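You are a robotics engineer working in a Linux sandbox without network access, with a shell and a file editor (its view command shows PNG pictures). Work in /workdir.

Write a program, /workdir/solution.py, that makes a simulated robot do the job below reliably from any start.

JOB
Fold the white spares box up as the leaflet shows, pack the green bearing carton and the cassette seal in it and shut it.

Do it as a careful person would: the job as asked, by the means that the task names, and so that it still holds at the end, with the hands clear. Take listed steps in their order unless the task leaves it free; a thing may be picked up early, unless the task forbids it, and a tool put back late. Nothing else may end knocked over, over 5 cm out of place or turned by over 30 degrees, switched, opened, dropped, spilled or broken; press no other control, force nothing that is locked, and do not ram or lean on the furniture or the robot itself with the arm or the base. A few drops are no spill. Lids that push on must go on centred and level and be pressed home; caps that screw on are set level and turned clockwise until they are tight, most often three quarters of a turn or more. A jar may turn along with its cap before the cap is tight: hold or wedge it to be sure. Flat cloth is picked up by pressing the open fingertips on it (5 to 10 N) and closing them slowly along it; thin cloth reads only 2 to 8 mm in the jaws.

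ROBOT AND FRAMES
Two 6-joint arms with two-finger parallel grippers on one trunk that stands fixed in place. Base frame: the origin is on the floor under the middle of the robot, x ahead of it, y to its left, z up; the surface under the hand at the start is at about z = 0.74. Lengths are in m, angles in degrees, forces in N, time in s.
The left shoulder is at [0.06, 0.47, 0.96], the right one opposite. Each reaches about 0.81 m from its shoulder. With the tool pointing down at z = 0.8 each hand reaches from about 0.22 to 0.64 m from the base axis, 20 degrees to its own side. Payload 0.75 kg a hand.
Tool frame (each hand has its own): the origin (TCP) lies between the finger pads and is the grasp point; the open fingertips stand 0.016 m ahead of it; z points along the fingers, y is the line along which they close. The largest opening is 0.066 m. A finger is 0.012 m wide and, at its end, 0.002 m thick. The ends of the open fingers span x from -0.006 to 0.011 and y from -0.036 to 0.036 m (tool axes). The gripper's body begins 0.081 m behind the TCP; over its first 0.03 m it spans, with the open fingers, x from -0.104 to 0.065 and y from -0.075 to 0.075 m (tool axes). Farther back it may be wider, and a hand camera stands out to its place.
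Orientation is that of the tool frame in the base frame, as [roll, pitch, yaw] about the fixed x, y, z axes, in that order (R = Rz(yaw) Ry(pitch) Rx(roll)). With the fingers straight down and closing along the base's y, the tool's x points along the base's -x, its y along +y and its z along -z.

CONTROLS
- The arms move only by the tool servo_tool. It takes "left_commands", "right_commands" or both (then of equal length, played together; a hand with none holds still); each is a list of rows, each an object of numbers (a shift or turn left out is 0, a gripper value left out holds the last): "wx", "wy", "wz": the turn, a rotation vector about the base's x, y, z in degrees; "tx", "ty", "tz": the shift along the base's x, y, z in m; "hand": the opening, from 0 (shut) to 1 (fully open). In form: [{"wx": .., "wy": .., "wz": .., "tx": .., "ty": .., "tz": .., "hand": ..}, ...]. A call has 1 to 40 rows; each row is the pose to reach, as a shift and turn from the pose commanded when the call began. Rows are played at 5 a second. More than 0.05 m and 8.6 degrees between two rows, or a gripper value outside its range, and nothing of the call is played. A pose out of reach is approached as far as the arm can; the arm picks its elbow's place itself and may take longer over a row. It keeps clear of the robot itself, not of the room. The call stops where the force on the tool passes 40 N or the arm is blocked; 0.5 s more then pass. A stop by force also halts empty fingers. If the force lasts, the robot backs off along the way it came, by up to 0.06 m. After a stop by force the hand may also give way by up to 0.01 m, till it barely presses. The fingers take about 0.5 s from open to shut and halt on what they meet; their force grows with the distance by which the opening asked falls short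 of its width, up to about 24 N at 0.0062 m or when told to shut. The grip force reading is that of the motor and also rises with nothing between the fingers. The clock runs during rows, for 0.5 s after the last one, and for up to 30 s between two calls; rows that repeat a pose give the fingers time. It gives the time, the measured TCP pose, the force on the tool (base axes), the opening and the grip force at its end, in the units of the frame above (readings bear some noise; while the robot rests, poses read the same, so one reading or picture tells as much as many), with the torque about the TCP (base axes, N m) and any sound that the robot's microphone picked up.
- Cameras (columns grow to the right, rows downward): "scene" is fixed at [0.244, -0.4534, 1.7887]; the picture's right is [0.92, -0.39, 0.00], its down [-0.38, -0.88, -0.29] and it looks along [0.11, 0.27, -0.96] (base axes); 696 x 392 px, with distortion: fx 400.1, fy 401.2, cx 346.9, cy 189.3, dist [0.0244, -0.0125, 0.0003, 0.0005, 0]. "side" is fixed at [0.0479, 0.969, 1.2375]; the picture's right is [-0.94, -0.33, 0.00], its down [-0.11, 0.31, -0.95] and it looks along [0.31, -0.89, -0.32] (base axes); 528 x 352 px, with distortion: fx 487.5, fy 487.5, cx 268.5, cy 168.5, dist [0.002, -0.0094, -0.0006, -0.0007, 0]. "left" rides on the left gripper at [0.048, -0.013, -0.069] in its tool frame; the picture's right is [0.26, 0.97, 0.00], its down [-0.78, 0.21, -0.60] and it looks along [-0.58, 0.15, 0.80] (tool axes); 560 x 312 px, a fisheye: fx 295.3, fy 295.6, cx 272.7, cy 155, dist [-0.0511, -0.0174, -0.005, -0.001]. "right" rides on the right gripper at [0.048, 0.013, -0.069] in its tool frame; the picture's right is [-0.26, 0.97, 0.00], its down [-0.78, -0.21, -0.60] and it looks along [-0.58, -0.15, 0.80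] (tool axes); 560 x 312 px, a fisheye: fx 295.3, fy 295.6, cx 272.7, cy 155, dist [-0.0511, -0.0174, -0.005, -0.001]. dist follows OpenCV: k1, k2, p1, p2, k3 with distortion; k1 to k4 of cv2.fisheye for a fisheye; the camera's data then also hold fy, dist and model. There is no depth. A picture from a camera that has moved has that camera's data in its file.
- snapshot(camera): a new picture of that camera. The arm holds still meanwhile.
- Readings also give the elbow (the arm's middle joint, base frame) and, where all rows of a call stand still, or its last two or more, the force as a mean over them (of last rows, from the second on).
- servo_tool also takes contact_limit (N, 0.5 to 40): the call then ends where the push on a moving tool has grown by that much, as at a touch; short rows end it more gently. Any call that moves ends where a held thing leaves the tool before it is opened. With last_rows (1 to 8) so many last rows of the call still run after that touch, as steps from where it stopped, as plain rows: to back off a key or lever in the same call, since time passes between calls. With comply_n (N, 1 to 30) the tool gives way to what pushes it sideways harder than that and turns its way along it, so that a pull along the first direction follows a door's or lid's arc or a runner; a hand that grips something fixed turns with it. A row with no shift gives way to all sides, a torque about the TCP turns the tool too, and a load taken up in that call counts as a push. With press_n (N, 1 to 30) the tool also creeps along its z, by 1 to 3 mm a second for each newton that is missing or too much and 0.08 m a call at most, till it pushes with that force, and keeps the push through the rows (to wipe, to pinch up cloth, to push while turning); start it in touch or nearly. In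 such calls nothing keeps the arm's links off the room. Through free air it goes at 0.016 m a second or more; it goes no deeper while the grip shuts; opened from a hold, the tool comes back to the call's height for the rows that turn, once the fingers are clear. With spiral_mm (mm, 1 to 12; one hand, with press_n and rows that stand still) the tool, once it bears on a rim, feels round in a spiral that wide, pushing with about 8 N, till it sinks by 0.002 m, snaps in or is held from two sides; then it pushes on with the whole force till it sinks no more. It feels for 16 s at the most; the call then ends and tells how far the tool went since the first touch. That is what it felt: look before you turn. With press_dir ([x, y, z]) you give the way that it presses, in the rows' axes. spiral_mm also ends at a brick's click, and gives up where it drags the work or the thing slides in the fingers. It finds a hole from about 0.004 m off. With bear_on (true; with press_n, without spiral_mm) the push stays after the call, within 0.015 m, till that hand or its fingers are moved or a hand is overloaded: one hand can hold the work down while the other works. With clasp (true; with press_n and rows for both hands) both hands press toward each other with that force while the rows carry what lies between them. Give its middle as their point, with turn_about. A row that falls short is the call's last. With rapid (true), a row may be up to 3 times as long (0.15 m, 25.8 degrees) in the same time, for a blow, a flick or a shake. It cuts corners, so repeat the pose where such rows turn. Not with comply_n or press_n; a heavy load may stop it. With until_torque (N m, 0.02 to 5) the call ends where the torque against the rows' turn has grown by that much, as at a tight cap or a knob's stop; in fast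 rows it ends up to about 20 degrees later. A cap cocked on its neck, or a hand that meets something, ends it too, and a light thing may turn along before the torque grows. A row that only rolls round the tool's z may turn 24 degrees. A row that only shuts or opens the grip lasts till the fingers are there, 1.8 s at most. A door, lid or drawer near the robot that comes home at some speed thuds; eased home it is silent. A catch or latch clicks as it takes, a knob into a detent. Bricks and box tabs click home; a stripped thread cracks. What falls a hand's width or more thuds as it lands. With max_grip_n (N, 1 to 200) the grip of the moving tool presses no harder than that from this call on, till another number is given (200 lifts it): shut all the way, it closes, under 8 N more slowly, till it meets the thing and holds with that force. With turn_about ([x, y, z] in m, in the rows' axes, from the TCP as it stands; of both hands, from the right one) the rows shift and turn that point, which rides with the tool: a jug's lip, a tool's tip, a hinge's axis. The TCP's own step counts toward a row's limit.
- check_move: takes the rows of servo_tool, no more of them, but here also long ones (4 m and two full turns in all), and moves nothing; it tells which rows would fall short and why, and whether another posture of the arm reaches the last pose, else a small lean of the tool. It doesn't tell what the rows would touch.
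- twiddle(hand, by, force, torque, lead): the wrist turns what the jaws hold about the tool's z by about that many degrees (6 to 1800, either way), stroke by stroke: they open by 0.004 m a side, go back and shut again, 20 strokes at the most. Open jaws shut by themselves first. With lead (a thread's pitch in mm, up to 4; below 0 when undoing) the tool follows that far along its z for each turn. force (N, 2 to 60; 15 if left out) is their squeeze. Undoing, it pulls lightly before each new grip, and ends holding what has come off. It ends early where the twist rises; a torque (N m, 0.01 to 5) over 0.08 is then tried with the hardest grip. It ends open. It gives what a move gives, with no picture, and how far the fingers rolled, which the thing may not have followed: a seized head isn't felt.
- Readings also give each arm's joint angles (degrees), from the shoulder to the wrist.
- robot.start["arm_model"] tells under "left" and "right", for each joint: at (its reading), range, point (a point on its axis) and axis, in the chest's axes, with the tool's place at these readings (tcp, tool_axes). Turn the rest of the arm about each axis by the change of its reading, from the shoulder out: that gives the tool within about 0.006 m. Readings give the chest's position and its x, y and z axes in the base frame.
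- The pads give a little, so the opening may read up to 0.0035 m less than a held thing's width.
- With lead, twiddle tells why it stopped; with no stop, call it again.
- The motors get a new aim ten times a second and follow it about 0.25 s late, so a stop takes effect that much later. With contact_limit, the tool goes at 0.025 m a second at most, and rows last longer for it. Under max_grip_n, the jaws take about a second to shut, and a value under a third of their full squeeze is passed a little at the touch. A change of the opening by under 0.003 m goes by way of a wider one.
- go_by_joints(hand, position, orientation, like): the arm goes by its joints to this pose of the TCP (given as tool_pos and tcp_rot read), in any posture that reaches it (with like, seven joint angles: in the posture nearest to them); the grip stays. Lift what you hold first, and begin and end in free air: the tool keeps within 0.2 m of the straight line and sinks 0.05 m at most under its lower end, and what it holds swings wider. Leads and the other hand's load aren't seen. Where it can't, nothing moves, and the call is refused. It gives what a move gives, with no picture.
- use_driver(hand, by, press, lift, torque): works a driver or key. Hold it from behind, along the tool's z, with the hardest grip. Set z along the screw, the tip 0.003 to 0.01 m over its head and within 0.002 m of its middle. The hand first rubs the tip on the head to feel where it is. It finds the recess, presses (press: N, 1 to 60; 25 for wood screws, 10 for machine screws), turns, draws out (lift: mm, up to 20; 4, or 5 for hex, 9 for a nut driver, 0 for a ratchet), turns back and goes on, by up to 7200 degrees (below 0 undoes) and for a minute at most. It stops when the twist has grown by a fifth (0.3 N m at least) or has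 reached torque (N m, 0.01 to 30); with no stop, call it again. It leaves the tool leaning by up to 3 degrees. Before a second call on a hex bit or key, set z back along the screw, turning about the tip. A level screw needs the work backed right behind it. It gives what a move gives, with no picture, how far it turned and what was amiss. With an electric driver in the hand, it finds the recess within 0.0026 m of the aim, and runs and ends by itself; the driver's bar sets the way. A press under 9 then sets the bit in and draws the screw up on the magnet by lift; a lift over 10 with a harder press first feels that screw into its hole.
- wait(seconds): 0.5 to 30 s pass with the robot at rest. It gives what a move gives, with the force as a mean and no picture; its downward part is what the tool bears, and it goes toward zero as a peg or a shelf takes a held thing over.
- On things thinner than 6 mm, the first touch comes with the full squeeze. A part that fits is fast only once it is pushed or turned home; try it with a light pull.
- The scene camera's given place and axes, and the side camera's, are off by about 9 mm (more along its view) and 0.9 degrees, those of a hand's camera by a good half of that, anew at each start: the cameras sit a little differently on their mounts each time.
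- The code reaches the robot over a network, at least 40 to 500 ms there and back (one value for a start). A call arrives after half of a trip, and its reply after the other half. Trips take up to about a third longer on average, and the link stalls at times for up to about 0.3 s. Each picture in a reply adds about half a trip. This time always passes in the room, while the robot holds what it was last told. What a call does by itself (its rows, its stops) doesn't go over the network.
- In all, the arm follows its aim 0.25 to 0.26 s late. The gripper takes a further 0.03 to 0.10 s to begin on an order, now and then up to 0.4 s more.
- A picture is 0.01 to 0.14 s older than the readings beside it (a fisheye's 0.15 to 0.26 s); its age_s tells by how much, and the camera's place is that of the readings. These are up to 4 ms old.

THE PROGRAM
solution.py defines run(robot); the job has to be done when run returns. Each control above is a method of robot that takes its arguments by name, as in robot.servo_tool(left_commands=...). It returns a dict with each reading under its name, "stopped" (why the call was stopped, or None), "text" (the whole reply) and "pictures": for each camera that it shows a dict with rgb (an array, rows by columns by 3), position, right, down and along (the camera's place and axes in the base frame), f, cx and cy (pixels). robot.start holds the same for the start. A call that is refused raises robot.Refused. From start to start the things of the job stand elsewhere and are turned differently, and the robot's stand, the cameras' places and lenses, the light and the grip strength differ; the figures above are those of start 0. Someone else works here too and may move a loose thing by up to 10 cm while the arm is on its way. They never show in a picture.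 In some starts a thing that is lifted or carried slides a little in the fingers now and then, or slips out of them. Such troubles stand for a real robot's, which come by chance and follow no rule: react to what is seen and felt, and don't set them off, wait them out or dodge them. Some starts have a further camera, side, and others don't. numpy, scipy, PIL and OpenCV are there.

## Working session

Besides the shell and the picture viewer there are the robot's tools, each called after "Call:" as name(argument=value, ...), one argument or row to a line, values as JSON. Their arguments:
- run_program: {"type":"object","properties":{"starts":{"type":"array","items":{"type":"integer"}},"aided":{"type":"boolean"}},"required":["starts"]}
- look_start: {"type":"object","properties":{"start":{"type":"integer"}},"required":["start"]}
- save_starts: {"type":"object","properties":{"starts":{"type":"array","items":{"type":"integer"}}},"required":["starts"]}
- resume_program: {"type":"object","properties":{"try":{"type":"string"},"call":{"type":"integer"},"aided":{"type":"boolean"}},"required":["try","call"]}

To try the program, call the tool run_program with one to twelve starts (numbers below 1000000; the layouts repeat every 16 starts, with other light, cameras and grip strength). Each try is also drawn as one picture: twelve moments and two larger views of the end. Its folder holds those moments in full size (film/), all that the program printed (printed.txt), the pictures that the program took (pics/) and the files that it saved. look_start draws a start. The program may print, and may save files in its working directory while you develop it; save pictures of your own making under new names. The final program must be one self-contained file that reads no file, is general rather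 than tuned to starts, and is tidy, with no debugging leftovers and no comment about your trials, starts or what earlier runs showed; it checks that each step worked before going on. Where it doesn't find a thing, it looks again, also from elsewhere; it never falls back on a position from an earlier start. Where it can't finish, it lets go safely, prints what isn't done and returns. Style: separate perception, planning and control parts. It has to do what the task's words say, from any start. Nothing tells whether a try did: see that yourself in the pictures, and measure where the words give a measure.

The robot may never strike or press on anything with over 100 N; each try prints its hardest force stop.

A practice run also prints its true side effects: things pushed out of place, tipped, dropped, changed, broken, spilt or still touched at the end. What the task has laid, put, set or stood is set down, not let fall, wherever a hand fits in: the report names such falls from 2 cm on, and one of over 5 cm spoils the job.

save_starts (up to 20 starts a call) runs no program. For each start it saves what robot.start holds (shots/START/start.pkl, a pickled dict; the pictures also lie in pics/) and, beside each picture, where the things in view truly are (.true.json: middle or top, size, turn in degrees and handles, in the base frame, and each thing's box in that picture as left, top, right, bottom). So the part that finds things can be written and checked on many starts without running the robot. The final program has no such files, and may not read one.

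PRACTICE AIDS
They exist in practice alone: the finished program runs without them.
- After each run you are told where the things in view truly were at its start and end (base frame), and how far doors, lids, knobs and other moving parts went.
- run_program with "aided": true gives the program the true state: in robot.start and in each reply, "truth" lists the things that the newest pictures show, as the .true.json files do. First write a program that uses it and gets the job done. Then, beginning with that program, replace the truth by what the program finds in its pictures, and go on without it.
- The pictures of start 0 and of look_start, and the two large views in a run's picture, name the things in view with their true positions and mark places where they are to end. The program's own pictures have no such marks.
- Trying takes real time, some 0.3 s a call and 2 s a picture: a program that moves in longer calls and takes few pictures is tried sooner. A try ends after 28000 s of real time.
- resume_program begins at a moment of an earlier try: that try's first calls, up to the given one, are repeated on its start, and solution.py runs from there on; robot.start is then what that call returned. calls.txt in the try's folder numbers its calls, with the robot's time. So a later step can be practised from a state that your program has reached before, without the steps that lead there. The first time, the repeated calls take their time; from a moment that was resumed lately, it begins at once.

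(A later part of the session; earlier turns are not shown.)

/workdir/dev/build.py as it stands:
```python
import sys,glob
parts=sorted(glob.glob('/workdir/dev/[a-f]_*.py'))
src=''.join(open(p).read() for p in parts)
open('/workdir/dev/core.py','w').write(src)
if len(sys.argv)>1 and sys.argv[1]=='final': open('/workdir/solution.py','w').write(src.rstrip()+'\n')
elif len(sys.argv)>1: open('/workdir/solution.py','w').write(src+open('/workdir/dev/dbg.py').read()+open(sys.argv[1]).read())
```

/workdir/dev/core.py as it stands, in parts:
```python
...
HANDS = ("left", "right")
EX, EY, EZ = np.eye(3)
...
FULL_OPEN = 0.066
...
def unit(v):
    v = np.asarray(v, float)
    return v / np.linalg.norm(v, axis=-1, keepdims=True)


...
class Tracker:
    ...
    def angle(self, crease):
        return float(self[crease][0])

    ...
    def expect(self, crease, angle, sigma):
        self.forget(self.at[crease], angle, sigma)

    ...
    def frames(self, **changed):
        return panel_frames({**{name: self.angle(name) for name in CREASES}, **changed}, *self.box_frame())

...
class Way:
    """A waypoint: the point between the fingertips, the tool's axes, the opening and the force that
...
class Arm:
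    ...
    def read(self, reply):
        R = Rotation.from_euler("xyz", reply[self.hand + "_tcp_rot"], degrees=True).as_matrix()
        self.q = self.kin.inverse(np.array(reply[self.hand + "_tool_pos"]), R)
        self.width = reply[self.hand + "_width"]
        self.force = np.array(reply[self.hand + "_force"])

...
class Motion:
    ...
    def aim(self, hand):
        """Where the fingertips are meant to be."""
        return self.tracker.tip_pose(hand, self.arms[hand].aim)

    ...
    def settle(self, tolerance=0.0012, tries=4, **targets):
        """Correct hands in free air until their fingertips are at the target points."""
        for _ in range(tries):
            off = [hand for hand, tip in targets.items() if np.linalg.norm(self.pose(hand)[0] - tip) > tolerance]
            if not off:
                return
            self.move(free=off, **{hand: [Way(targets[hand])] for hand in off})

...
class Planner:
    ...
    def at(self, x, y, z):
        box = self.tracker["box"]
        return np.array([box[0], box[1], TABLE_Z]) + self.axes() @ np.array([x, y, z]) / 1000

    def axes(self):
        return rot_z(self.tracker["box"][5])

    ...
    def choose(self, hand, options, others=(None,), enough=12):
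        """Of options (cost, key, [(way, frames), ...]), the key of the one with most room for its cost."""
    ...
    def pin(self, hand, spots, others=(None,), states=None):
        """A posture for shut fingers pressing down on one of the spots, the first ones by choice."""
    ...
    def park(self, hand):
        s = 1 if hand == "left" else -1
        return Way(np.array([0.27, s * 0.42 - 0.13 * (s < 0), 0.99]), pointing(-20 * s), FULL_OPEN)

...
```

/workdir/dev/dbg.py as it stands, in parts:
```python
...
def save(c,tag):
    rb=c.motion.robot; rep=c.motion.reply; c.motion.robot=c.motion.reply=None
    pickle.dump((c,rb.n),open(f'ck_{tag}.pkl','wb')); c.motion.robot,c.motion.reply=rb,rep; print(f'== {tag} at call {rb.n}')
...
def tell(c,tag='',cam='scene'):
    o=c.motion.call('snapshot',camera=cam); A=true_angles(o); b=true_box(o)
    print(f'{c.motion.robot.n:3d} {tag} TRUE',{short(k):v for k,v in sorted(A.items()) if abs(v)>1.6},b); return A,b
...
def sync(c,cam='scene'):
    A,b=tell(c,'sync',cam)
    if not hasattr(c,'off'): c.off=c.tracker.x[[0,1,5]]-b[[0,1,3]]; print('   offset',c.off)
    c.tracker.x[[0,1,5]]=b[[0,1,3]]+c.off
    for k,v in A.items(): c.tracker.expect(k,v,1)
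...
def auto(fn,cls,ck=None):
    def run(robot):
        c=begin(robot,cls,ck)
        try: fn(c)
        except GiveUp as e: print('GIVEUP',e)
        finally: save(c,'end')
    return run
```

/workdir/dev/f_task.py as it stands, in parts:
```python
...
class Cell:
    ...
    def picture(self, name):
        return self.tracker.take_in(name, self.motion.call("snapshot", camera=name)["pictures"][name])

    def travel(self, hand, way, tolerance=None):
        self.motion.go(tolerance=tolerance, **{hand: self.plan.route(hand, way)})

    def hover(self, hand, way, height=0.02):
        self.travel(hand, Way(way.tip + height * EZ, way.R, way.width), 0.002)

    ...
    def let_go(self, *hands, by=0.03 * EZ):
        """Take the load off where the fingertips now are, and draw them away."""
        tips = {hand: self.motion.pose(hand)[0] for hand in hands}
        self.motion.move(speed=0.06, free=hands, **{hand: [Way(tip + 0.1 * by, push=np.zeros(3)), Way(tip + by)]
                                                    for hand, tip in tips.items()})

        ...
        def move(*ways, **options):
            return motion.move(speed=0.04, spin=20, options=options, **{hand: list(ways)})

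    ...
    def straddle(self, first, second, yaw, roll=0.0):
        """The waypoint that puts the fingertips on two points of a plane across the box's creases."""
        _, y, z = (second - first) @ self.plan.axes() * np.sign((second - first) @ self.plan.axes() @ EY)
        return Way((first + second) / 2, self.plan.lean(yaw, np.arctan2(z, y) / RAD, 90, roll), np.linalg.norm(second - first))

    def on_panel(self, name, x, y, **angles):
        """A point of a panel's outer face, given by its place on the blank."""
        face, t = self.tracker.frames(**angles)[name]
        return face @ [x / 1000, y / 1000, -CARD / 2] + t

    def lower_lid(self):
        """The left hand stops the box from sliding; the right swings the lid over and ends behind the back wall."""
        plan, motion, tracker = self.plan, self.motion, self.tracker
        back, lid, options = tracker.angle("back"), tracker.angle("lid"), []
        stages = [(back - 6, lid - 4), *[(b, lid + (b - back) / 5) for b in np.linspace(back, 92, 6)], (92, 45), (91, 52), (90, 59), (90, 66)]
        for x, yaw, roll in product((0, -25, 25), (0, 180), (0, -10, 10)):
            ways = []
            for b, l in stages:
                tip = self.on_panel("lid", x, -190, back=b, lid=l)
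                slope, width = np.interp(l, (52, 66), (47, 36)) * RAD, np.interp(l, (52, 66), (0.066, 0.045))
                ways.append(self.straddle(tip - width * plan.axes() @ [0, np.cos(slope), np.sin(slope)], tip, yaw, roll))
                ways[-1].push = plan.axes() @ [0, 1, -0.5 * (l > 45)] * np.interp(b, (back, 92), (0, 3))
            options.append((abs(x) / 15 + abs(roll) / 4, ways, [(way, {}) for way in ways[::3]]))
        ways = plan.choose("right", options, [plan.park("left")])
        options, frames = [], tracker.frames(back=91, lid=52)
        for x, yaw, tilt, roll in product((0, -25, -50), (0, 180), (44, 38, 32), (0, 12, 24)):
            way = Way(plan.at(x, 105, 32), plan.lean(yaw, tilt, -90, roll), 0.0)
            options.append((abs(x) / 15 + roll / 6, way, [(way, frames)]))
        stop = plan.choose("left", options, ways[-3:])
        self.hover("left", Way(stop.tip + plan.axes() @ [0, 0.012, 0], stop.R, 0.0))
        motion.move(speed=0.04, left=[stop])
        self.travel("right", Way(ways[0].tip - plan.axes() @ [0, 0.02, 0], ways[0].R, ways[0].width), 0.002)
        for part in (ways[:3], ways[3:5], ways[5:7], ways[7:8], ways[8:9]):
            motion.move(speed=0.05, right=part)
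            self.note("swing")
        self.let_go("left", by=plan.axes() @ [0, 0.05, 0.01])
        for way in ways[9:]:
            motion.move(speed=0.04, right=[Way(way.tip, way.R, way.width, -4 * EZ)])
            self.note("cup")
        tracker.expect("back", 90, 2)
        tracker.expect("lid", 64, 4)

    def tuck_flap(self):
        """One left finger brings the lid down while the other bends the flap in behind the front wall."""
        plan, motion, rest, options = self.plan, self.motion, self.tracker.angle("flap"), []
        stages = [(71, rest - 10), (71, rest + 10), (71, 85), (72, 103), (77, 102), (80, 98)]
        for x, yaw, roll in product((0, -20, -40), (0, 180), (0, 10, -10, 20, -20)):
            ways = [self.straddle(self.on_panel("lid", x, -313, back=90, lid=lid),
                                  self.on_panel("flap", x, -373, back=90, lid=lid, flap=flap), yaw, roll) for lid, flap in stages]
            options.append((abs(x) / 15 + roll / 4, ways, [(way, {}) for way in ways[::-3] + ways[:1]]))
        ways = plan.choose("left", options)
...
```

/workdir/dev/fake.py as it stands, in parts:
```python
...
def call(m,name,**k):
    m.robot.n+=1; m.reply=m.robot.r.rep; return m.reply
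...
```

```bash
cd /workdir; python - <<'E'
s=open('dev/f_task.py').read()
i=s.index('    def lower_lid(self):')
s=s[:i]+'''    def lower_lid(self):
        """The left hand stops the box from sliding; the right swings the lid over and ends behind the back wall."""
        plan, motion, tracker = self.plan, self.motion, self.tracker
        back, lid, options = tracker.angle("back"), tracker.angle("lid"), []
        stages = [(back - 6, lid - 4, 0.066), *[(b, lid + (b - back) / 3, 0.066) for b in np.linspace(back, 90, 6)],
                  (90, 54, 0.06), (90, 57, 0.052)]
        for x, yaw, roll in product((0, -25, 25), (0, 180), (0, -10, 10)):
            ways = []
            for b, l, width in stages:
                tip = self.on_panel("lid", x, -190, back=b, lid=l) + 0.002 * EZ
                ways.append(self.straddle(tip - width * plan.axes() @ unit([0, 1, 1.05]), tip, yaw, roll))
                ways[-1].push = plan.axes() @ [0, 1, -1] * np.interp(b, (back, 90), (0, 1))
            options.append((abs(x) / 15 + abs(roll) / 4, ways, [(way, {}) for way in ways[::4]]))
        ways = plan.choose("right", options, [plan.park("left")])
        options, states = [], [tracker.frames(back=91, lid=lid) for lid in (52, 64)]
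        for x, yaw, roll in product((0, -25, -50), (0, 180), (0, 12, 24)):
            way = self.straddle(plan.at(x, 105, 42), plan.at(x, 163, 12), yaw, roll)
            options.append((abs(x) / 15 + roll / 6, way, [(way, frames) for frames in states]))
        stop = plan.choose("left", options, ways[-3:])
        self.hover("left", Way(stop.tip + plan.axes() @ [0, 0.012, 0], stop.R, stop.width))
        motion.move(speed=0.04, left=[stop])
        self.note("stop")
        self.travel("right", Way(ways[0].tip - plan.axes() @ [0, 0.02, 0], ways[0].R, ways[0].width), 0.002)
        for part in (ways[:5], ways[5:7], ways[7:]):
            motion.move(speed=0.05, right=part)
            self.note("swing")
        motion.settle(0.002, 2, right=ways[-1].tip)
        self.note("cup")
        self.let_go("left", by=plan.axes() @ [0, 0.04, 0.01])
        self.note("cup")
        tracker.expect("back", 90, 2)
        tracker.expect("lid", 57, 4)

    def tuck_flap(self):
        """One left finger brings the lid down while the other bends the flap in behind the front wall."""
        plan, motion, rest, options = self.plan, self.motion, self.tracker.angle("flap"), []
        stages = [(self.tracker.angle("lid"), rest - 10), (68, rest + 5), (70, 80), (71, 104), (77, 103), (80, 98)]
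        for x, yaw, roll in product((0, -20, -40), (0, 180), (0, 10, -10, 20, -20)):
            ways = [self.straddle(self.on_panel("lid", x, -313, back=90, lid=lid),
                                  self.on_panel("flap", x, -373, back=90, lid=lid, flap=flap), yaw, roll) for lid, flap in stages]
            options.append((abs(x) / 15 + roll / 4, ways, [(way, {}) for way in ways[::-2] + ways[:1]]))
        ways = plan.choose("left", options)
        for way, (_, flap) in zip(ways, stages):
            way.width, way.push = min(way.width, FULL_OPEN), plan.axes() @ [0, -np.clip((flap - rest) / 14, 0, 3), -1]
        self.hover("left", Way(ways[0].tip, ways[0].R, FULL_OPEN), 0.03)
        for k in range(len(ways)):
            motion.move(speed=0.04, left=[ways[k]], right=[Way(push=-ways[k].push * [1, 1, 0])])
            self.note("tuck")
        self.ways = ways
'''
open('dev/f_task.py','w').write(s)
E
cat > tmp/x.py <<'E'
def main(c):
    c.lower_lid(); sync(c); save(c,'cup')
    c.tuck_flap(); tell(c); c.picture('left'); c.picture('side')  if 0 else 0
run=auto(main,Cell,('042','packed'))
E
python dev/build.py tmp/x.py && python dev/fake.py
```

```text
    choose right room 12 tip [   0. -184.   42.] tilt 46 to 90 bracket -0 (0.0s)
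    choose left failed -11.480863532471151
      option 17 [ -2. -11.] worst q [-58.  50.  87. -57.  31. 138.] tip [-50. 134.  27.]
      option 14 [ 13. -11.] worst q [-58.  50.  86. -56.  31. -42.] tip [-50. 134.  27.]
      option 11 [ 11. -11.] worst q [-55.  50.  85. -55.  33. 139.] tip [-25. 134.  27.]
GIVEUP the left hand finds no posture with enough room
```

```bash
cd /workdir; sed -i 's/for lid in (52, 64)\]/for lid in (50, 57)]/' dev/f_task.py; python dev/build.py tmp/x.py && python dev/fake.py
```

```text
    choose right room 12 tip [   0. -184.   42.] tilt 46 to 90 bracket -0 (0.0s)
    choose left room 8 tip [  0. 134.  27.] tilt 30 to -112 bracket 0 (0.0s)
    choose left failed -68.143253266028
      option 0 [  3.  18.  13. -68.] worst q [-65.  78.  -0.   2. 113. -88.] tip [  0.  61. 147.]
      option 1 [  9.  22.  10. -68.] worst q [-61.  79.  -0.  -8. 114. -87.] tip [  0.  61. 147.]
      option 2 [  1.  16.  14. -68.] worst q [-68.  79.  -0.  12. 112. -90.] tip [  0.  61. 147.]
GIVEUP the left hand finds no posture with enough room
```

```bash
cd /workdir; python - <<'E'
s=open('dev/f_task.py').read()
old=s[s.index('            ways = [self.straddle(self.on_panel("lid", x, -313'):s.index('            options.append((abs(x) / 15 + roll / 4, ways, [(way, {}) for way in ways[::-2]')]
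new='''            ways = []
            for lid, flap in stages:
                upper, lower = (self.on_panel(name, x, y, back=90, lid=lid, flap=flap) for name, y in (("lid", -313), ("flap", -373)))
                upper[2] = max(upper[2] + 0.002, lower[2] + 0.015)
                ways.append(self.straddle(upper, lower, yaw, roll))
'''
s=s.replace(old,new)
open('dev/f_task.py','w').write(s)
E
python dev/build.py tmp/x.py && python dev/fake.py
```

```text
    choose right room 12 tip [   0. -184.   42.] tilt 46 to 90 bracket -0 (0.0s)
    choose left room 8 tip [  0. 134.  27.] tilt 30 to -112 bracket 0 (0.0s)
    choose left room 5 tip [-20.  61. 161.] tilt 25 to -38 bracket 0 (0.0s)
```

Call:
resume_program(
  try="042_start11",
  call=378,
  aided=true,
)

```text
start 11: the program ran to its end; ended at 1004 s after 21 calls; force stops 0; side effects: spares box back is still touched; spares box flap is still touched; picture: runs/043_start11/film.png
truly, at the start (base frame, m): white spares box middle [0.476, -0.253, 0.741], turned 171.0 degrees; green bearing carton middle [0.411, 0.088, 0.754], turned -12.0 degrees; white spares box inside top [0.475, -0.254, 0.743], turned 171.0 degrees; cassette seal middle [0.436, 0.18, 0.752], turned 165.0 degrees; white spares box back wall middle [0.455, -0.378, 0.741], turned to -0.0 degrees (shut 90.0, open 0.0); white spares box right side middle [0.356, -0.233, 0.741], turned to 0.0 degrees (shut 90.0, open 0.0); white spares box right back ear middle [0.335, -0.357, 0.741], turned to 0.0 degrees (shut 90.0, open 0.0); white spares box left side middle [0.596, -0.273, 0.741], turned to 0.0 degrees (shut 90.0, open 0.0); white spares box left back ear middle [0.575, -0.397, 0.741], turned to 0.0 degrees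 (shut 90.0, open 0.0); white spares box lid middle [0.435, -0.498, 0.741], turned to 0.0 degrees (shut 90.0, open 0.0); white spares box front wall middle [0.496, -0.128, 0.741], turned to -0.0 degrees (shut 90.0, open 0.0); blue order tray middle [0.423, 0.134, 0.746], turned -15.0 degrees; white spares box right lid wing middle [0.324, -0.483, 0.741], turned to 0.0 degrees (shut 90.0, open 0.0); white spares box right front ear middle [0.377, -0.107, 0.741], turned to -0.0 degrees (shut 90.0, open 0.0); white spares box wall top middle [0.501, -0.1, 0.741], turned to -0.0 degrees (shut 90.0, open 0.0); white spares box left lid wing middle [0.545, -0.519, 0.741], turned to 0.0 degrees (shut 90.0, open 0.0)
truly, at the end (base frame, m): white spares box middle [0.351, -0.132, 0.742], turned -159.0 degrees; green bearing carton middle [0.315, -0.091, 0.753], turned -70.0 degrees; cassette seal middle [0.368, -0.14, 0.752], turned 178.0 degrees; white spares box lid flap middle [0.321, -0.055, 0.801], turned to 109.3 degrees (shut 90.0, open 0.0); white spares box back wall middle [0.387, -0.229, 0.768], turned to 86.7 degrees (shut 90.0, open 0.0); white spares box wall top middle [0.315, -0.04, 0.792], turned to 75.2 degrees (shut 90.0, open 0.0); white spares box inner wall middle [0.317, -0.044, 0.769], turned to 103.7 degrees (shut 90.0, open 0.0); white spares box front wall middle [0.314, -0.037, 0.767], turned to 89.6 degrees (shut 90.0, open 0.0); white spares box right front ear middle [0.252, -0.064, 0.767], turned to 89.6 degrees (shut 90.0, open 0.0); white spares box right back ear middle [0.321, -0.249, 0.768], turned to 89.3 degrees (shut 90.0, open 0.0); white spares box lid middle [0.354, -0.14, 0.807], turned to 84.3 degrees (shut 90.0, open 0.0);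 white spares box right lid wing middle [0.265, -0.167, 0.788], turned to 88.1 degrees (shut 90.0, open 0.0); white spares box right side middle [0.26, -0.167, 0.767], turned to 88.5 degrees (shut 90.0, open 0.0); white spares box left lid wing middle [0.437, -0.102, 0.788], turned to 89.7 degrees (shut 90.0, open 0.0); white spares box left side middle [0.441, -0.098, 0.767], turned to 88.5 degrees (shut 90.0, open 0.0); blue order tray middle [0.423, 0.134, 0.746], turned -16.0 degrees
truly, parts that move: white spares box back wall turns from 90 (shut) to 0 (open) degrees: -0 at the start, -0 to 90.5 on the way, 86.7 at the end; white spares box right side turns from 90 (shut) to 0 (open) degrees: 0 at the start, 0 to 88.6 on the way, 88.5 at the end; white spares box right back ear turns from 90 (shut) to 0 (open) degrees: 0 at the start, 0 to 90 on the way, 89.3 at the end; white spares box left side turns from 90 (shut) to 0 (open) degrees: 0 at the start, 0 to 88.5 on the way, 88.5 at the end; white spares box left back ear turns from 90 (shut) to 0 (open) degrees: 0 at the start, 0 to 90 on the way, 89.3 at the end; white spares box lid turns from 90 (shut) to 0 (open) degrees: 0 at the start, 0 to 84.3 on the way, 84.3 at the end; white spares box front wall turns from 90 (shut) to 0 (open) degrees: -0 at the start, -0 to 89.7 on the way, 89.6 at the end; white spares box right lid wing turns from 90 (shut) to 0 (open) degrees: 0 at the start, 0 to 88.3 on the way, 88.1 at the end
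4  0.3  1.7] F[ 0. -1. -0.] w66 back=41 far=88 fbe=84 flap=52 front=90 inner=104 near=88 nbe=85 nfe=90 nw=88 rim=75 [349 -135 741 20 0]
384 swing | l [  0.3 133.8  26.7] e[ 0.3 -0.2 -0.3] F[-3.  5.  4.] w66 | r [  -1.4 -128.2   61.8] e[-1.5  0.4 -1.1] F[ 9. -0. -5.] w66 back=72 fbe=88 fw=90 lid=45 nbe=88 [349 -136 741 20 0]
385 swing | l [  0.3 133.6  26.7] e[ 0.3 -0.4 -0.3] F[-2.  4.  4.] w66 | r [ -1.4 -96.8  56.1] e[-1.5  0.4 -0.6] F[ 2. -1.  4.] w66 back=89 lid=55 [349 -136 741 20 0]
386 swing | l [  0.3 133.1  26.7] e[ 0.3 -0.9 -0.3] F[-2.  5.  2.] w66 | r [ -2.7 -87.6  54.8] e[-2.7  0.7 -2. ] F[ 5.  0. -5.] w52 back=90 fbe=90 lid=63 nbe=90 [349 -136 741 20 0]
387 cup | l [  0.3 133.1  26.6] e[ 0.3 -0.9 -0.4] F[-2.  3.  4.] w66 | r [ -0.9 -87.6  56.2] e[-1.   0.7 -0.7] F[ 1. -2. -6.] w52  [350 -136 742 20 0]
388 cup | l [ -0.6 174.3  36. ] e[-0.9  1.2 -0.6] F[ 5. -7. -5.] w66 | r [  0.2 -87.2  56.9] e[0.2 1.  0. ] F[ 2. -0. -5.] w52 lid=61 [350 -135 741 20 0]
389 sync TRUE {'back': 90.2, 'fbe': 89.8, 'fw': 89.8, 'flap': 51.8, 'front': 89.7, 'inner': 103.7, 'lid': 60.5, 'near': 88.5, 'nbe': 89.8, 'nfe': 89.6, 'nw': 88.1, 'rim': 75.2} [ 0.35  -0.135  0.741 20.     0.   ]
== cup at call 389
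    choose left room 5 tip [-20.  66. 149.] tilt 25 to -38 bracket 0 (0.0s)
392 tuck | l [-20.   68.6 146.4] e[-0.1  2.4 -2.7] F[ 1. -3.  3.] w58 | r [  1.8 -83.4  58.8] e[2.3 0.5 1.9] F[ 2. -1. -4.] w52 back=89 [350 -135 741 20 0]
393 tuck | l [-20.1  75.6 115.6] e[-0.1  1.4 -0.2] F[  4. -13.  -1.] w56 | r [  2.6 -83.9  59.1] e[ 3.1 -0.   2.2] F[ 2.  0. -4.] w52 flap=64 lid=69 [350 -135 741 20 0]
394 tuck | l [-20.5  71.4 101.9] e[-0.5 -0.6  0.2] F[  3. -11.   0.] w49 | r [  4.1 -83.2  60. ] e[4.6 0.7 3.2] F[ 3. -3. -5.] w53 flap=86 lid=72 [350 -134 742 21 0]
395 tuck | l [-20.4  66.8  97.6] e[-0.4 -0.3  1. ] F[ 1. -9. -2.] w41 | r [  4.9 -82.3  61.2] e[5.4 1.6 4.3] F[ 2. -4. -6.] w53 back=86 flap=113 lid=76 [350 -132 742 21 0]
396 tuck | l [-20.8  70.8  81.2] e[-0.8 -0.2  2.5] F[-1. -1.  1.] w41 | r [  5.  -82.1  61.4] e[5.5 1.8 4.5] F[ 3. -4. -5.] w53 lid=81 [350 -133 742 21 0]
397 tuck | l [-20.5  73.8  69.3] e[-0.5  0.4 -0.4] F[-1.  2.  4.] w43 | r [  5.  -81.8  61.5] e[5.5 2.1 4.6] F[ 2. -4. -5.] w53 flap=109 lid=84 [351 -132 742 21 0]
398  TRUE {'back': 86.7, 'fbe': 89.3, 'fw': 89.7, 'flap': 109.3, 'front': 89.6, 'inner': 103.7, 'lid': 84.3, 'near': 88.5, 'nbe': 89.3, 'nfe': 89.6, 'nw': 88.1, 'rim': 75.2} [ 0.351 -0.132  0.742 21.     0.   ]
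== end at call 399
```

```bash
cd /workdir; cat > tmp/x.py <<'E'
def main(c):
    plan,m=c.plan,c.motion
    up=lambda lid: c.on_panel('lid',-20,-318,back=90,lid=lid)+.002*EZ
    opts=[]
    for yaw,roll in product((0,180),(0,10,-10,20,-20)):
        ways=[c.straddle(up(83),plan.at(-20,104,64),yaw,roll),c.straddle(up(87),plan.at(-20,106,64),yaw,roll),c.straddle(up(91),plan.at(-20,110,58),yaw,roll)]
        opts.append((abs(roll)/4+np.linalg.norm(ways[0].R-m.aim('left')[1])*10,ways,[(w,{}) for w in ways]))
    ways=plan.choose('left',opts)
    for w in ways:
        w.push=-2*EZ; m.move(speed=.04,left=[w]); c.note('home')
    m.move(left=[Way(push=-12*EZ)]); c.note('press'); m.call('wait',seconds=10); tell(c)
    c.let_go('right',by=plan.axes()@[0,-.03,.04]); c.note('right off'); m.call('wait',seconds=10); tell(c)
    c.let_go('left',by=.05*EZ); c.note('off'); tell(c)
    for h in HANDS: c.travel(h,plan.park(h))
    m.call('wait',seconds=30); tell(c);m.call('wait',seconds=30); tell(c)
run=auto(main,Cell,('043','end'))
E
python dev/build.py tmp/x.py && python dev/fake.py
```

```text
    choose left failed -68.143253266028
      option 0 [ 21.   6. -68.] worst q [-66.  86.  -0.   1. 100. -90.] tip [-20.  87.  55.]
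      option 1 [ 20.   4. -68.] worst q [-62.  86.  -0.  -9. 101. -87.] tip [-20.  87.  55.]
      option 2 [ 21.   7. -68.] worst q [-69.  86.  -0.  11. 100. -93.] tip [-20.  87.  55.]
GIVEUP the left hand finds no posture with enough room
```

Call:
resume_program(
  try="043_start11",
  call=399,
  aided=true,
)

```text
start 11: the program ran to its end; ended at 1004 s after 0 calls; force stops 0; side effects: spares box back is still touched; spares box flap is still touched; picture: runs/044_start11/film.png
truly, at the start (base frame, m): white spares box middle [0.476, -0.253, 0.741], turned 171.0 degrees; green bearing carton middle [0.411, 0.088, 0.754], turned -12.0 degrees; white spares box inside top [0.475, -0.254, 0.743], turned 171.0 degrees; cassette seal middle [0.436, 0.18, 0.752], turned 165.0 degrees; white spares box back wall middle [0.455, -0.378, 0.741], turned to -0.0 degrees (shut 90.0, open 0.0); white spares box right side middle [0.356, -0.233, 0.741], turned to 0.0 degrees (shut 90.0, open 0.0); white spares box right back ear middle [0.335, -0.357, 0.741], turned to 0.0 degrees (shut 90.0, open 0.0); white spares box left side middle [0.596, -0.273, 0.741], turned to 0.0 degrees (shut 90.0, open 0.0); white spares box left back ear middle [0.575, -0.397, 0.741], turned to 0.0 degrees (shut 90.0, open 0.0); white spares box lid middle [0.435, -0.498, 0.741], turned to 0.0 degrees (shut 90.0, open 0.0); white spares box front wall middle [0.496, -0.128, 0.741], turned to -0.0 degrees (shut 90.0, open 0.0); blue order tray middle [0.423, 0.134, 0.746], turned -15.0 degrees; white spares box right lid wing middle [0.324, -0.483, 0.741], turned to 0.0 degrees (shut 90.0, open 0.0); white spares box right front ear middle [0.377, -0.107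, 0.741], turned to -0.0 degrees (shut 90.0, open 0.0); white spares box wall top middle [0.501, -0.1, 0.741], turned to -0.0 degrees (shut 90.0, open 0.0); white spares box left lid wing middle [0.545, -0.519, 0.741], turned to 0.0 degrees (shut 90.0, open 0.0)
truly, at the end (base frame, m): white spares box middle [0.351, -0.132, 0.742], turned -159.0 degrees; green bearing carton middle [0.315, -0.091, 0.753], turned -70.0 degrees; white spares box inside top [0.351, -0.134, 0.744], turned -159.0 degrees; cassette seal middle [0.368, -0.14, 0.752], turned 178.0 degrees; white spares box lid flap middle [0.321, -0.055, 0.801], turned to 109.3 degrees (shut 90.0, open 0.0); white spares box back wall middle [0.387, -0.229, 0.768], turned to 86.7 degrees (shut 90.0, open 0.0); white spares box wall top middle [0.315, -0.04, 0.792], turned to 75.2 degrees (shut 90.0, open 0.0); white spares box inner wall middle [0.317, -0.044, 0.769], turned to 103.7 degrees (shut 90.0, open 0.0); white spares box front wall middle [0.314, -0.037, 0.767], turned to 89.6 degrees (shut 90.0, open 0.0); white spares box right front ear middle [0.252, -0.064, 0.767], turned to 89.6 degrees (shut 90.0, open 0.0); white spares box right back ear middle [0.321, -0.249, 0.768], turned to 89.3 degrees (shut 90.0, open 0.0); white spares box lid middle [0.354, -0.14, 0.807], turned to 84.3 degrees (shut 90.0, open 0.0); white spares box right lid wing middle [0.265, -0.167, 0.788], turned to 88.1 degrees (shut 90.0, open 0.0); white spares box right side middle [0.26, -0.167, 0.767], turned to 88.5 degrees (shut 90.0, open 0.0); white spares box left side middle [0.441, -0.098, 0.767], turned to 88.5 degrees (shut 90.0, open 0.0); blue order tray middle [0.423, 0.134, 0.746], turned -16.0 degrees
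truly, parts that move: white spares box back wall turns from 90 (shut) to 0 (open) degrees: -0 at the start, -0 to 90.5 on the way, 86.7 at the end; white spares box right side turns from 90 (shut) to 0 (open) degrees: 0 at the start, 0 to 88.5 on the way, 88.5 at the end; white spares box right back ear turns from 90 (shut) to 0 (open) degrees: 0 at the start, 0 to 90 on the way, 89.3 at the end; white spares box left side turns from 90 (shut) to 0 (open) degrees: 0 at the start, 0 to 88.5 on the way, 88.5 at the end; white spares box left back ear turns from 90 (shut) to 0 (open) degrees: 0 at the start, 0 to 90 on the way, 89.3 at the end; white spares box lid turns from 90 (shut) to 0 (open) degrees: 0 at the start, 0 to 84.3 on the way, 84.3 at the end; white spares box front wall turns from 90 (shut) to 0 (open) degrees: -0 at the start, -0 to 89.7 on the way, 89.6 at the end; white spares box right lid wing turns from 90 (shut) to 0 (open) degrees: 0 at the start, 0 to 88.2 on the way, 88.1 at the end
    choose left failed -68.143253266028
      option 0 [ 21.   6. -68.] worst q [-66.  86.  -0.   1. 100. -90.] tip [-20.  87.  55.]
      option 1 [ 20.   4. -68.] worst q [-62.  86.  -0.  -9. 101. -87.] tip [-20.  87.  55.]
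      option 2 [ 21.   7. -68.] worst q [-69.  86.  -0.  11. 100. -93.] tip [-20.  87.  55.]
GIVEUP the left hand finds no posture with enough room
== end at call 399
```

```bash
cd /workdir; cat > tmp/x.py <<'E'
def main(c):
    plan,m=c.plan,c.motion
    c.let_go('left',by=plan.axes()@[0,.012,.04]); c.note('left off'); m.call('wait',seconds=3); c.note('3s')
    for k,v in (('back',88),('lid',90),('flap',90)): c.tracker.expect(k,v,2)
    way=plan.pin('left',[plan.at(x,72,53) for x in (0,-20)])
    c.hover('left',way,.045); m.move(speed=.04,left=[way]); c.note('down')
    m.move(left=[Way(push=-12*EZ)]); c.note('press'); m.call('wait',seconds=10); tell(c)
    c.let_go('right',by=plan.axes()@[0,-.03,.04]); c.note('right off'); m.call('wait',seconds=10); tell(c)
    c.let_go('left',by=.05*EZ); c.note('off'); tell(c)
    for h in HANDS: c.travel(h,plan.park(h))
    m.call('wait',seconds=30); tell(c);m.call('wait',seconds=30); tell(c)
run=auto(main,Cell,('043','end'))
E
python dev/build.py tmp/x.py && python dev/fake.py
```

```text
    choose left room 12 tip [ 1. 67. 54.] tilt 12 to -84 bracket -84 (0.0s)
```

Call:
resume_program(
  try="043_start11",
  call=399,
  aided=true,
)

```text
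start 11: the program ran to its end; ended at 1116 s after 19 calls; force stops 0; side effects: none; picture: runs/045_start11/film.png
truly, at the start (base frame, m): white spares box middle [0.476, -0.253, 0.741], turned 171.0 degrees; green bearing carton middle [0.411, 0.088, 0.754], turned -12.0 degrees; white spares box inside top [0.475, -0.254, 0.743], turned 171.0 degrees; cassette seal middle [0.436, 0.18, 0.752], turned 165.0 degrees; white spares box back wall middle [0.455, -0.378, 0.741], turned to -0.0 degrees (shut 90.0, open 0.0); white spares box right side middle [0.356, -0.233, 0.741], turned to 0.0 degrees (shut 90.0, open 0.0); white spares box right back ear middle [0.335, -0.357, 0.741], turned to 0.0 degrees (shut 90.0, open 0.0); white spares box left side middle [0.596, -0.273, 0.741], turned to 0.0 degrees (shut 90.0, open 0.0); white spares box left back ear middle [0.575, -0.397, 0.741], turned to 0.0 degrees (shut 90.0, open 0.0); white spares box lid middle [0.435, -0.498, 0.741], turned to 0.0 degrees (shut 90.0, open 0.0); white spares box front wall middle [0.496, -0.128, 0.741], turned to -0.0 degrees (shut 90.0, open 0.0); blue order tray middle [0.423, 0.134, 0.746], turned -15.0 degrees; white spares box right lid wing middle [0.324, -0.483, 0.741], turned to 0.0 degrees (shut 90.0, open 0.0); white spares box right front ear middle [0.377, -0.107, 0.741], turned to -0.0 degrees (shut 90.0, open 0.0); white spares box wall top middle [0.501, -0.1, 0.741], turned to -0.0 degrees (shut 90.0, open 0.0); white spares box left lid wing middle [0.545, -0.519, 0.741], turned to 0.0 degrees (shut 90.0, open 0.0)
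truly, at the end (base frame, m): white spares box middle [0.349, -0.118, 0.741], turned -161.0 degrees; green bearing carton middle [0.314, -0.077, 0.753], turned -73.0 degrees; teal t-shirt middle [0.423, 0.452, 0.794], its own corners (two of the hem, then the upper outer ends) [[0.483, 0.459, 0.746], [0.472, 0.485, 0.745], [0.504, 0.453, 0.758], [0.461, 0.548, 0.783]], the middle of its top edge [0.403, 0.502, 0.848], 10% lying open; grey laundry tote middle [0.53, 0.44, 0.782], turned 180.0 degrees; white spares box right back ear middle [0.315, -0.234, 0.767], turned to 89.0 degrees (shut 90.0, open 0.0); blue order tray middle [0.423, 0.134, 0.746], turned -16.0 degrees; red t-shirt middle [0.64, 0.431, 0.796], its own corners (two of the hem, then the upper outer ends) [[0.701, 0.368, 0.745], [0.694, 0.415, 0.746], [0.643, 0.55, 0.745], [0.736, 0.431, 0.745]], the middle of its top edge [0.634, 0.498, 0.817], 12% lying open; white spares box right lid wing middle [0.266, -0.162, 0.834], turned to 88.1 degrees (shut 90.0, open 0.0); white spares box back wall middle [0.382, -0.217, 0.766], turned to 82.4 degrees (shut 90.0, open 0.0); white spares box lid middle [0.358, -0.146, 0.848], turned to 61.8 degrees (shut 90.0, open 0.0)
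truly, parts that move: white spares box back wall turns from 90 (shut) to 0 (open) degrees: -0 at the start, -0 to 89.8 on the way, 82.4 at the end; white spares box right side turns from 90 (shut) to 0 (open) degrees: 0 at the start, 0 to 89.3 on the way, 89.3 at the end; white spares box right back ear turns from 90 (shut) to 0 (open) degrees: 0 at the start, 0 to 89.6 on the way, 89 at the end; white spares box left side turns from 90 (shut) to 0 (open) degrees: 0 at the start, 0 to 89.3 on the way, 89.3 at the end; white spares box left back ear turns from 90 (shut) to 0 (open) degrees: 0 at the start, 0 to 0 on the way, 0 at the end; white spares box lid turns from 90 (shut) to 0 (open) degrees: 0 at the start, 0 to 92.1 on the way, 61.8 at the end; white spares box front wall turns from 90 (shut) to 0 (open) degrees: -0 at the start, -0 to 89.6 on the way, 89.6 at the end; white spares box right lid wing turns from 90 (shut) to 0 (open) degrees: 0 at the start, 0 to 88.1 on the way, 88.1 at the end
400 left off | l [-20.6  86.2 109.7] e[-0.1  0.5  0.4] F[ 3. -8. -5.] w42 | r [  3.9 -77.2  62.6] e[4.4 6.6 5.7] F[ 2. -1. -3.] w53 back=86 far=88 flap=80 front=90 inner=104 lid=74 near=88 nbe=89 nfe=90 nw=88 rim=75 [348 -127 741 20 0]
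401 3s | l [-20.6  86.8 109.9] e[-0.1  1.   0.6] F[ 3. -7. -4.] w42 | r [  4.  -76.7  63.1] e[4.6 7.1 6.2] F[ 2. -2. -4.] w53  [348 -127 741 20 0]
    choose left room 12 tip [ 1. 67. 54.] tilt 12 to -84 bracket -84 (0.0s)
404 down | l [ 0.7 67.7 60.5] e[0.2 0.3 6.5] F[ 0.  2. 10.] w0 | r [  3.  -72.3  64.3] e[ 3.6 11.6  7.4] F[ 1.  0. -3.] w52 back=90 flap=26 lid=88 [351 -124 741 18 0]
405 press | l [ 0.8 67.4 57.8] e[0.3 0.1 3.8] F[ 5. -8. 19.] w0 | r [  3.1 -72.3  64.4] e[ 3.7 11.5  7.5] F[ 1.  0. -2.] w52 flap=6 [351 -124 741 18 0]
407  TRUE {'back': 89.4, 'far': 89.2, 'flap': -48.2, 'front': 89.5, 'inner': 103.7, 'lid': 90.7, 'near': 89.2, 'nbe': 89.6, 'nfe': 89.6, 'nw': 88.1, 'rim': 75.2} [ 0.35  -0.123  0.741 18.     0.   ]
408 right off | l [ 0.6 68.4 53.2] e[ 0.1  1.1 -0.8] F[ 3. -6. 15.] w0 | r [   3.6 -102.1  106. ] e[ 0.1 -0.1  0.5] F[ 0.  0. -5.] w52 flap=-48 lid=91 [350 -123 741 18 0]
410  TRUE {'back': 88.4, 'far': 89.3, 'flap': -51.2, 'front': 89.5, 'inner': 103.7, 'lid': 92.1, 'near': 89.3, 'nbe': 89.5, 'nfe': 89.6, 'nw': 88.1, 'rim': 75.2} [ 0.35  -0.122  0.741 18.     0.   ]
411 off | l [ -2.7  67.9 104.4] e[-2.9 -1.2  2.2] F[ 1. -1. -5.] w0 | r [   5.4 -102.8  110. ] e[ 2.  -0.8  4.5] F[ 1.  1. -4.] w52 back=86 flap=-6 lid=77 [348 -119 741 19 0]
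412  TRUE {'back': 85.8, 'far': 89.3, 'flap': -6.2, 'front': 89.6, 'inner': 103.7, 'lid': 77.0, 'near': 89.3, 'nbe': 89.3, 'nfe': 89.6, 'nw': 88.1, 'rim': 75.2} [ 0.348 -0.119  0.741 19.     0.   ]
416  TRUE {'back': 82.4, 'lid': 61.8, 'nbe': 89.0, 'nw': 88.1} [ 0.349 -0.118  0.741 19.     0.   ]
418  TRUE {'back': 82.4, 'lid': 61.8, 'nbe': 89.0, 'nw': 88.1} [ 0.349 -0.118  0.741 19.     0.   ]
== end at call 418
```

```bash
cd /workdir; python - <<'E'
s=open('dev/f_task.py').read()
i=s.index('    def tuck_flap(self):')
s=s[:i]+'''    def tuck_flap(self):
        """One left finger brings the lid down while the other bends the flap in behind the front wall."""
        plan, motion, rest, options = self.plan, self.motion, self.tracker.angle("flap"), []
        stages = [(self.tracker.angle("lid"), rest - 10), (67, rest + 5), (70, 78), (73, 100), (77, 101), (81, 96)]
        for x, yaw, roll in product((0, -20, -40), (0, 180), (0, 10, -10, 20, -20)):
            ways = []
            for lid, flap in stages:
                upper, lower = (self.on_panel(name, x, y, back=90, lid=lid, flap=flap) for name, y in (("lid", -313), ("flap", -373)))
                upper[2] = max(upper[2] + 0.002, lower[2] + 0.015)
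                ways.append(self.straddle(upper, lower, yaw, roll))
                ways[-1].push = plan.axes() @ [0, -np.clip((flap - rest) / 14, 0, 3), -1]
            for lid, y, z in ((82, 103, 62), (84, 115, 52), (91, 115, 32)):
                ways.append(self.straddle(self.on_panel("lid", x, -313, back=90, lid=lid), plan.at(x, y, z), yaw, roll))
                ways[-1].push = -2 * EZ
            options.append((abs(x) / 15 + roll / 4, ways, [(way, {}) for way in ways[::-2] + ways[:1]]))
        ways = plan.choose("left", options)
        self.hover("left", Way(ways[0].tip, ways[0].R, FULL_OPEN), 0.03)
        for way in ways:
            motion.move(speed=0.04, left=[way], right=[Way(push=-way.push * [1, 1, 0])])
            self.note("tuck")
'''
open('dev/f_task.py','w').write(s)
E
cat > tmp/x.py <<'E'
def main(c):
    plan,m=c.plan,c.motion
    c.lower_lid(); save(c,'cup')
    c.tuck_flap(); save(c,'tucked')
    m.move(left=[Way(push=-12*EZ)]); c.note('press'); m.call('wait',seconds=10); tell(c)
    c.let_go('right',by=plan.axes()@[0,-.03,.04]); c.note('right off'); m.call('wait',seconds=10); tell(c)
    c.let_go('left',by=.05*EZ); c.note('off'); tell(c)
    for k,v in (('back',88),('lid',90),('flap',90)): c.tracker.expect(k,v,2)
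    for h in HANDS: c.travel(h,plan.park(h))
    m.call('wait',seconds=30); tell(c);m.call('wait',seconds=30); tell(c)
run=auto(main,Cell,('042','packed'))
E
python dev/build.py tmp/x.py && python dev/fake.py
```

```text
    choose right room 12 tip [   0. -184.   42.] tilt 46 to 90 bracket -0 (0.0s)
    choose left room 8 tip [  0. 134.  27.] tilt 30 to -112 bracket 0 (0.0s)
    choose left room 7 tip [-20.  61. 161.] tilt 25 to -38 bracket 0 (0.0s)
```

Call:
resume_program(
  try="042_start11",
  call=378,
  aided=true,
)

```text
start 11: the program ran to its end; ended at 1107 s after 34 calls; force stops 0; side effects: none; picture: runs/046_start11/film.png
truly, at the start (base frame, m): white spares box middle [0.476, -0.253, 0.741], turned 171.0 degrees; green bearing carton middle [0.411, 0.088, 0.754], turned -12.0 degrees; white spares box inside top [0.475, -0.254, 0.743], turned 171.0 degrees; cassette seal middle [0.436, 0.18, 0.752], turned 165.0 degrees; white spares box back wall middle [0.455, -0.378, 0.741], turned to -0.0 degrees (shut 90.0, open 0.0); white spares box right side middle [0.356, -0.233, 0.741], turned to 0.0 degrees (shut 90.0, open 0.0); white spares box right back ear middle [0.335, -0.357, 0.741], turned to 0.0 degrees (shut 90.0, open 0.0); white spares box left side middle [0.596, -0.273, 0.741], turned to 0.0 degrees (shut 90.0, open 0.0); white spares box left back ear middle [0.575, -0.397, 0.741], turned to 0.0 degrees (shut 90.0, open 0.0); white spares box lid middle [0.435, -0.498, 0.741], turned to 0.0 degrees (shut 90.0, open 0.0); white spares box front wall middle [0.496, -0.128, 0.741], turned to -0.0 degrees (shut 90.0, open 0.0); blue order tray middle [0.423, 0.134, 0.746], turned -15.0 degrees; white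 spares box right lid wing middle [0.324, -0.483, 0.741], turned to 0.0 degrees (shut 90.0, open 0.0); white spares box right front ear middle [0.377, -0.107, 0.741], turned to -0.0 degrees (shut 90.0, open 0.0); white spares box wall top middle [0.501, -0.1, 0.741], turned to -0.0 degrees (shut 90.0, open 0.0); white spares box left lid wing middle [0.545, -0.519, 0.741], turned to 0.0 degrees (shut 90.0, open 0.0)
truly, at the end (base frame, m): white spares box middle [0.348, -0.129, 0.741], turned -161.0 degrees; green bearing carton middle [0.313, -0.087, 0.753], turned -72.0 degrees; white spares box inside top [0.348, -0.13, 0.743], turned -161.0 degrees; cassette seal middle [0.365, -0.137, 0.751], turned 176.0 degrees; teal t-shirt middle [0.423, 0.452, 0.794], its own corners (two of the hem, then the upper outer ends) [[0.483, 0.459, 0.746], [0.472, 0.485, 0.745], [0.504, 0.453, 0.758], [0.461, 0.548, 0.783]], the middle of its top edge [0.403, 0.502, 0.848], 10% lying open; grey laundry tote middle [0.53, 0.44, 0.782], turned 180.0 degrees; white spares box right back ear middle [0.315, -0.244, 0.767], turned to 89.4 degrees (shut 90.0, open 0.0); white spares box back wall middle [0.381, -0.226, 0.767], turned to 87.6 degrees (shut 90.0, open 0.0); blue order tray middle [0.423, 0.134, 0.746], turned -16.0 degrees; red t-shirt middle [0.64, 0.431, 0.796], its own corners (two of the hem, then the upper outer ends) [[0.701, 0.368, 0.745], [0.694, 0.415, 0.746], [0.643, 0.55, 0.745], [0.736, 0.431, 0.745]], the middle of its top edge [0.634, 0.498, 0.817], 12% lying open
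truly, parts that move: white spares box back wall turns from 90 (shut) to 0 (open) degrees: -0 at the start, -0 to 90 on the way, 87.6 at the end; white spares box right side turns from 90 (shut) to 0 (open) degrees: 0 at the start, 0 to 89.6 on the way, 89.6 at the end; white spares box right back ear turns from 90 (shut) to 0 (open) degrees: 0 at the start, 0 to 90 on the way, 89.4 at the end; white spares box left side turns from 90 (shut) to 0 (open) degrees: 0 at the start, 0 to 89.6 on the way, 89.6 at the end; white spares box left back ear turns from 90 (shut) to 0 (open) degrees: 0 at the start, 0 to 90 on the way, 89.8 at the end; white spares box lid turns from 90 (shut) to 0 (open) degrees: 0 at the start, 0 to 94.4 on the way, 94.4 at the end; white spares box front wall turns from 90 (shut) to 0 (open) degrees: -0 at the start, -0 to 89.7 on the way, 89.6 at the end; white spares box right lid wing turns from 90 (shut) to 0 (open) degrees: 0 at the start, 0 to 88.2 on the way, 88.1 at the end
0.9  1.4 -0.4] F[  3. -14.  -1.] w56 | r [ -1.4 -87.5  58.9] e[-1.4  0.8  2.1] F[ 3. -1. -3.] w52 flap=59 lid=68 [350 -135 741 20 0]
392 tuck | l [-20.5  72.5 102.7] e[-0.5  0.1  0.7] F[  3. -11.  -2.] w49 | r [  0.1 -85.6  60. ] e[0.1 2.7 3.1] F[ 4. -1. -3.] w53 flap=79 lid=71 [350 -133 741 20 0]
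393 tuck | l [-21.3  69.8  91.5] e[-1.3  0.3  0.7] F[ 2. -7. -2.] w42 | r [  0.7 -84.   60.5] e[0.7 4.3 3.6] F[ 3. -4. -2.] w53 flap=104 lid=76 [349 -131 742 20 0]
394 tuck | l [-21.2  72.1  79.1] e[-1.3  0.5  0.3] F[ 0. -4. -2.] w42 | r [  0.7 -83.9  60.6] e[0.7 4.4 3.7] F[ 3. -4. -4.] w53 back=87 lid=81 [349 -131 742 20 0]
395 tuck | l [-21.1  75.4  66.1] e[-1.1  1.2 -0.6] F[-2.  3.  6.] w44 | r [  0.7 -83.2  61. ] e[0.7 5.1 4.1] F[ 2. -3. -2.] w53 flap=101 lid=84 [349 -130 742 20 0]
396 tuck | l [-21.9  81.6  67.1] e[-1.9  1.2 -1.8] F[-3.  8.  3.] w48 | r [ -1.3 -85.1  59.4] e[-1.3  3.2  2.6] F[ 3.  1. -3.] w52 flap=91 lid=86 [349 -130 741 19 0]
397 tuck | l [-22.2  87.9  61.5] e[-2.2  1.2  0.5] F[  4. -14.  -3.] w60 | r [ -1.2 -85.2  59.5] e[-1.2  3.1  2.7] F[ 2.  1. -3.] w52 fbe=90 nbe=90 [349 -129 741 19 0]
398 tuck | l [-22.2  89.1  41.6] e[-2.2  1.9  0.4] F[-0. -1.  8.] w59 | r [ -1.2 -85.2  59.6] e[-1.2  3.1  2.8] F[ 2.  0. -3.] w52 flap=86 lid=94 [349 -129 741 19 0]
== tucked at call 398
399 press | l [-23.1  90.5  38.2] e[-3.1  3.2 -3. ] F[ 1. -2. 18.] w61 | r [ -1.1 -85.2  59.7] e[-1.1  3.1  2.9] F[ 2.  1. -3.] w52  [349 -129 741 19 0]
401  TRUE {'back': 87.6, 'far': 89.6, 'flap': 85.3, 'front': 89.6, 'inner': 103.3, 'lid': 94.3, 'near': 89.6, 'nbe': 89.9, 'nw': 88.1, 'rim': 75.7} [ 0.348 -0.129  0.741 19.     0.   ]
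402 right off | l [-23.4  90.7  38.2] e[-3.4  3.4 -3. ] F[ 1. -2. 17.] w61 | r [  -1.3 -115.1  100.6] e[-0.5  0.6  0.4] F[-1. -0. -6.] w52  [348 -129 741 19 0]
404  TRUE {'back': 87.6, 'far': 89.6, 'flap': 85.3, 'front': 89.6, 'inner': 103.3, 'lid': 94.4, 'near': 89.6, 'nbe': 89.8, 'nw': 88.1, 'rim': 75.7} [ 0.348 -0.129  0.741 19.     0.   ]
405 off | l [-23.8  90.6  89. ] e[-0.3 -0.2  0.8] F[ 0. -0. -6.] w59 | r [   0.9 -115.6  103.7] e[1.7 0.1 3.5] F[ 1.  1. -3.] w52  [348 -129 741 19 0]
406  TRUE {'back': 87.6, 'far': 89.6, 'flap': 85.4, 'front': 89.6, 'inner': 103.5, 'lid': 94.4, 'near': 89.6, 'nbe': 89.4, 'nw': 88.1, 'rim': 75.5} [ 0.348 -0.129  0.741 19.     0.   ]
410  TRUE {'back': 87.6, 'nbe': 89.4} [ 0.348 -0.129  0.741 19.     0.   ]
412  TRUE {'back': 87.6, 'nbe': 89.4} [ 0.348 -0.129  0.741 19.     0.   ]
== end at call 412
```

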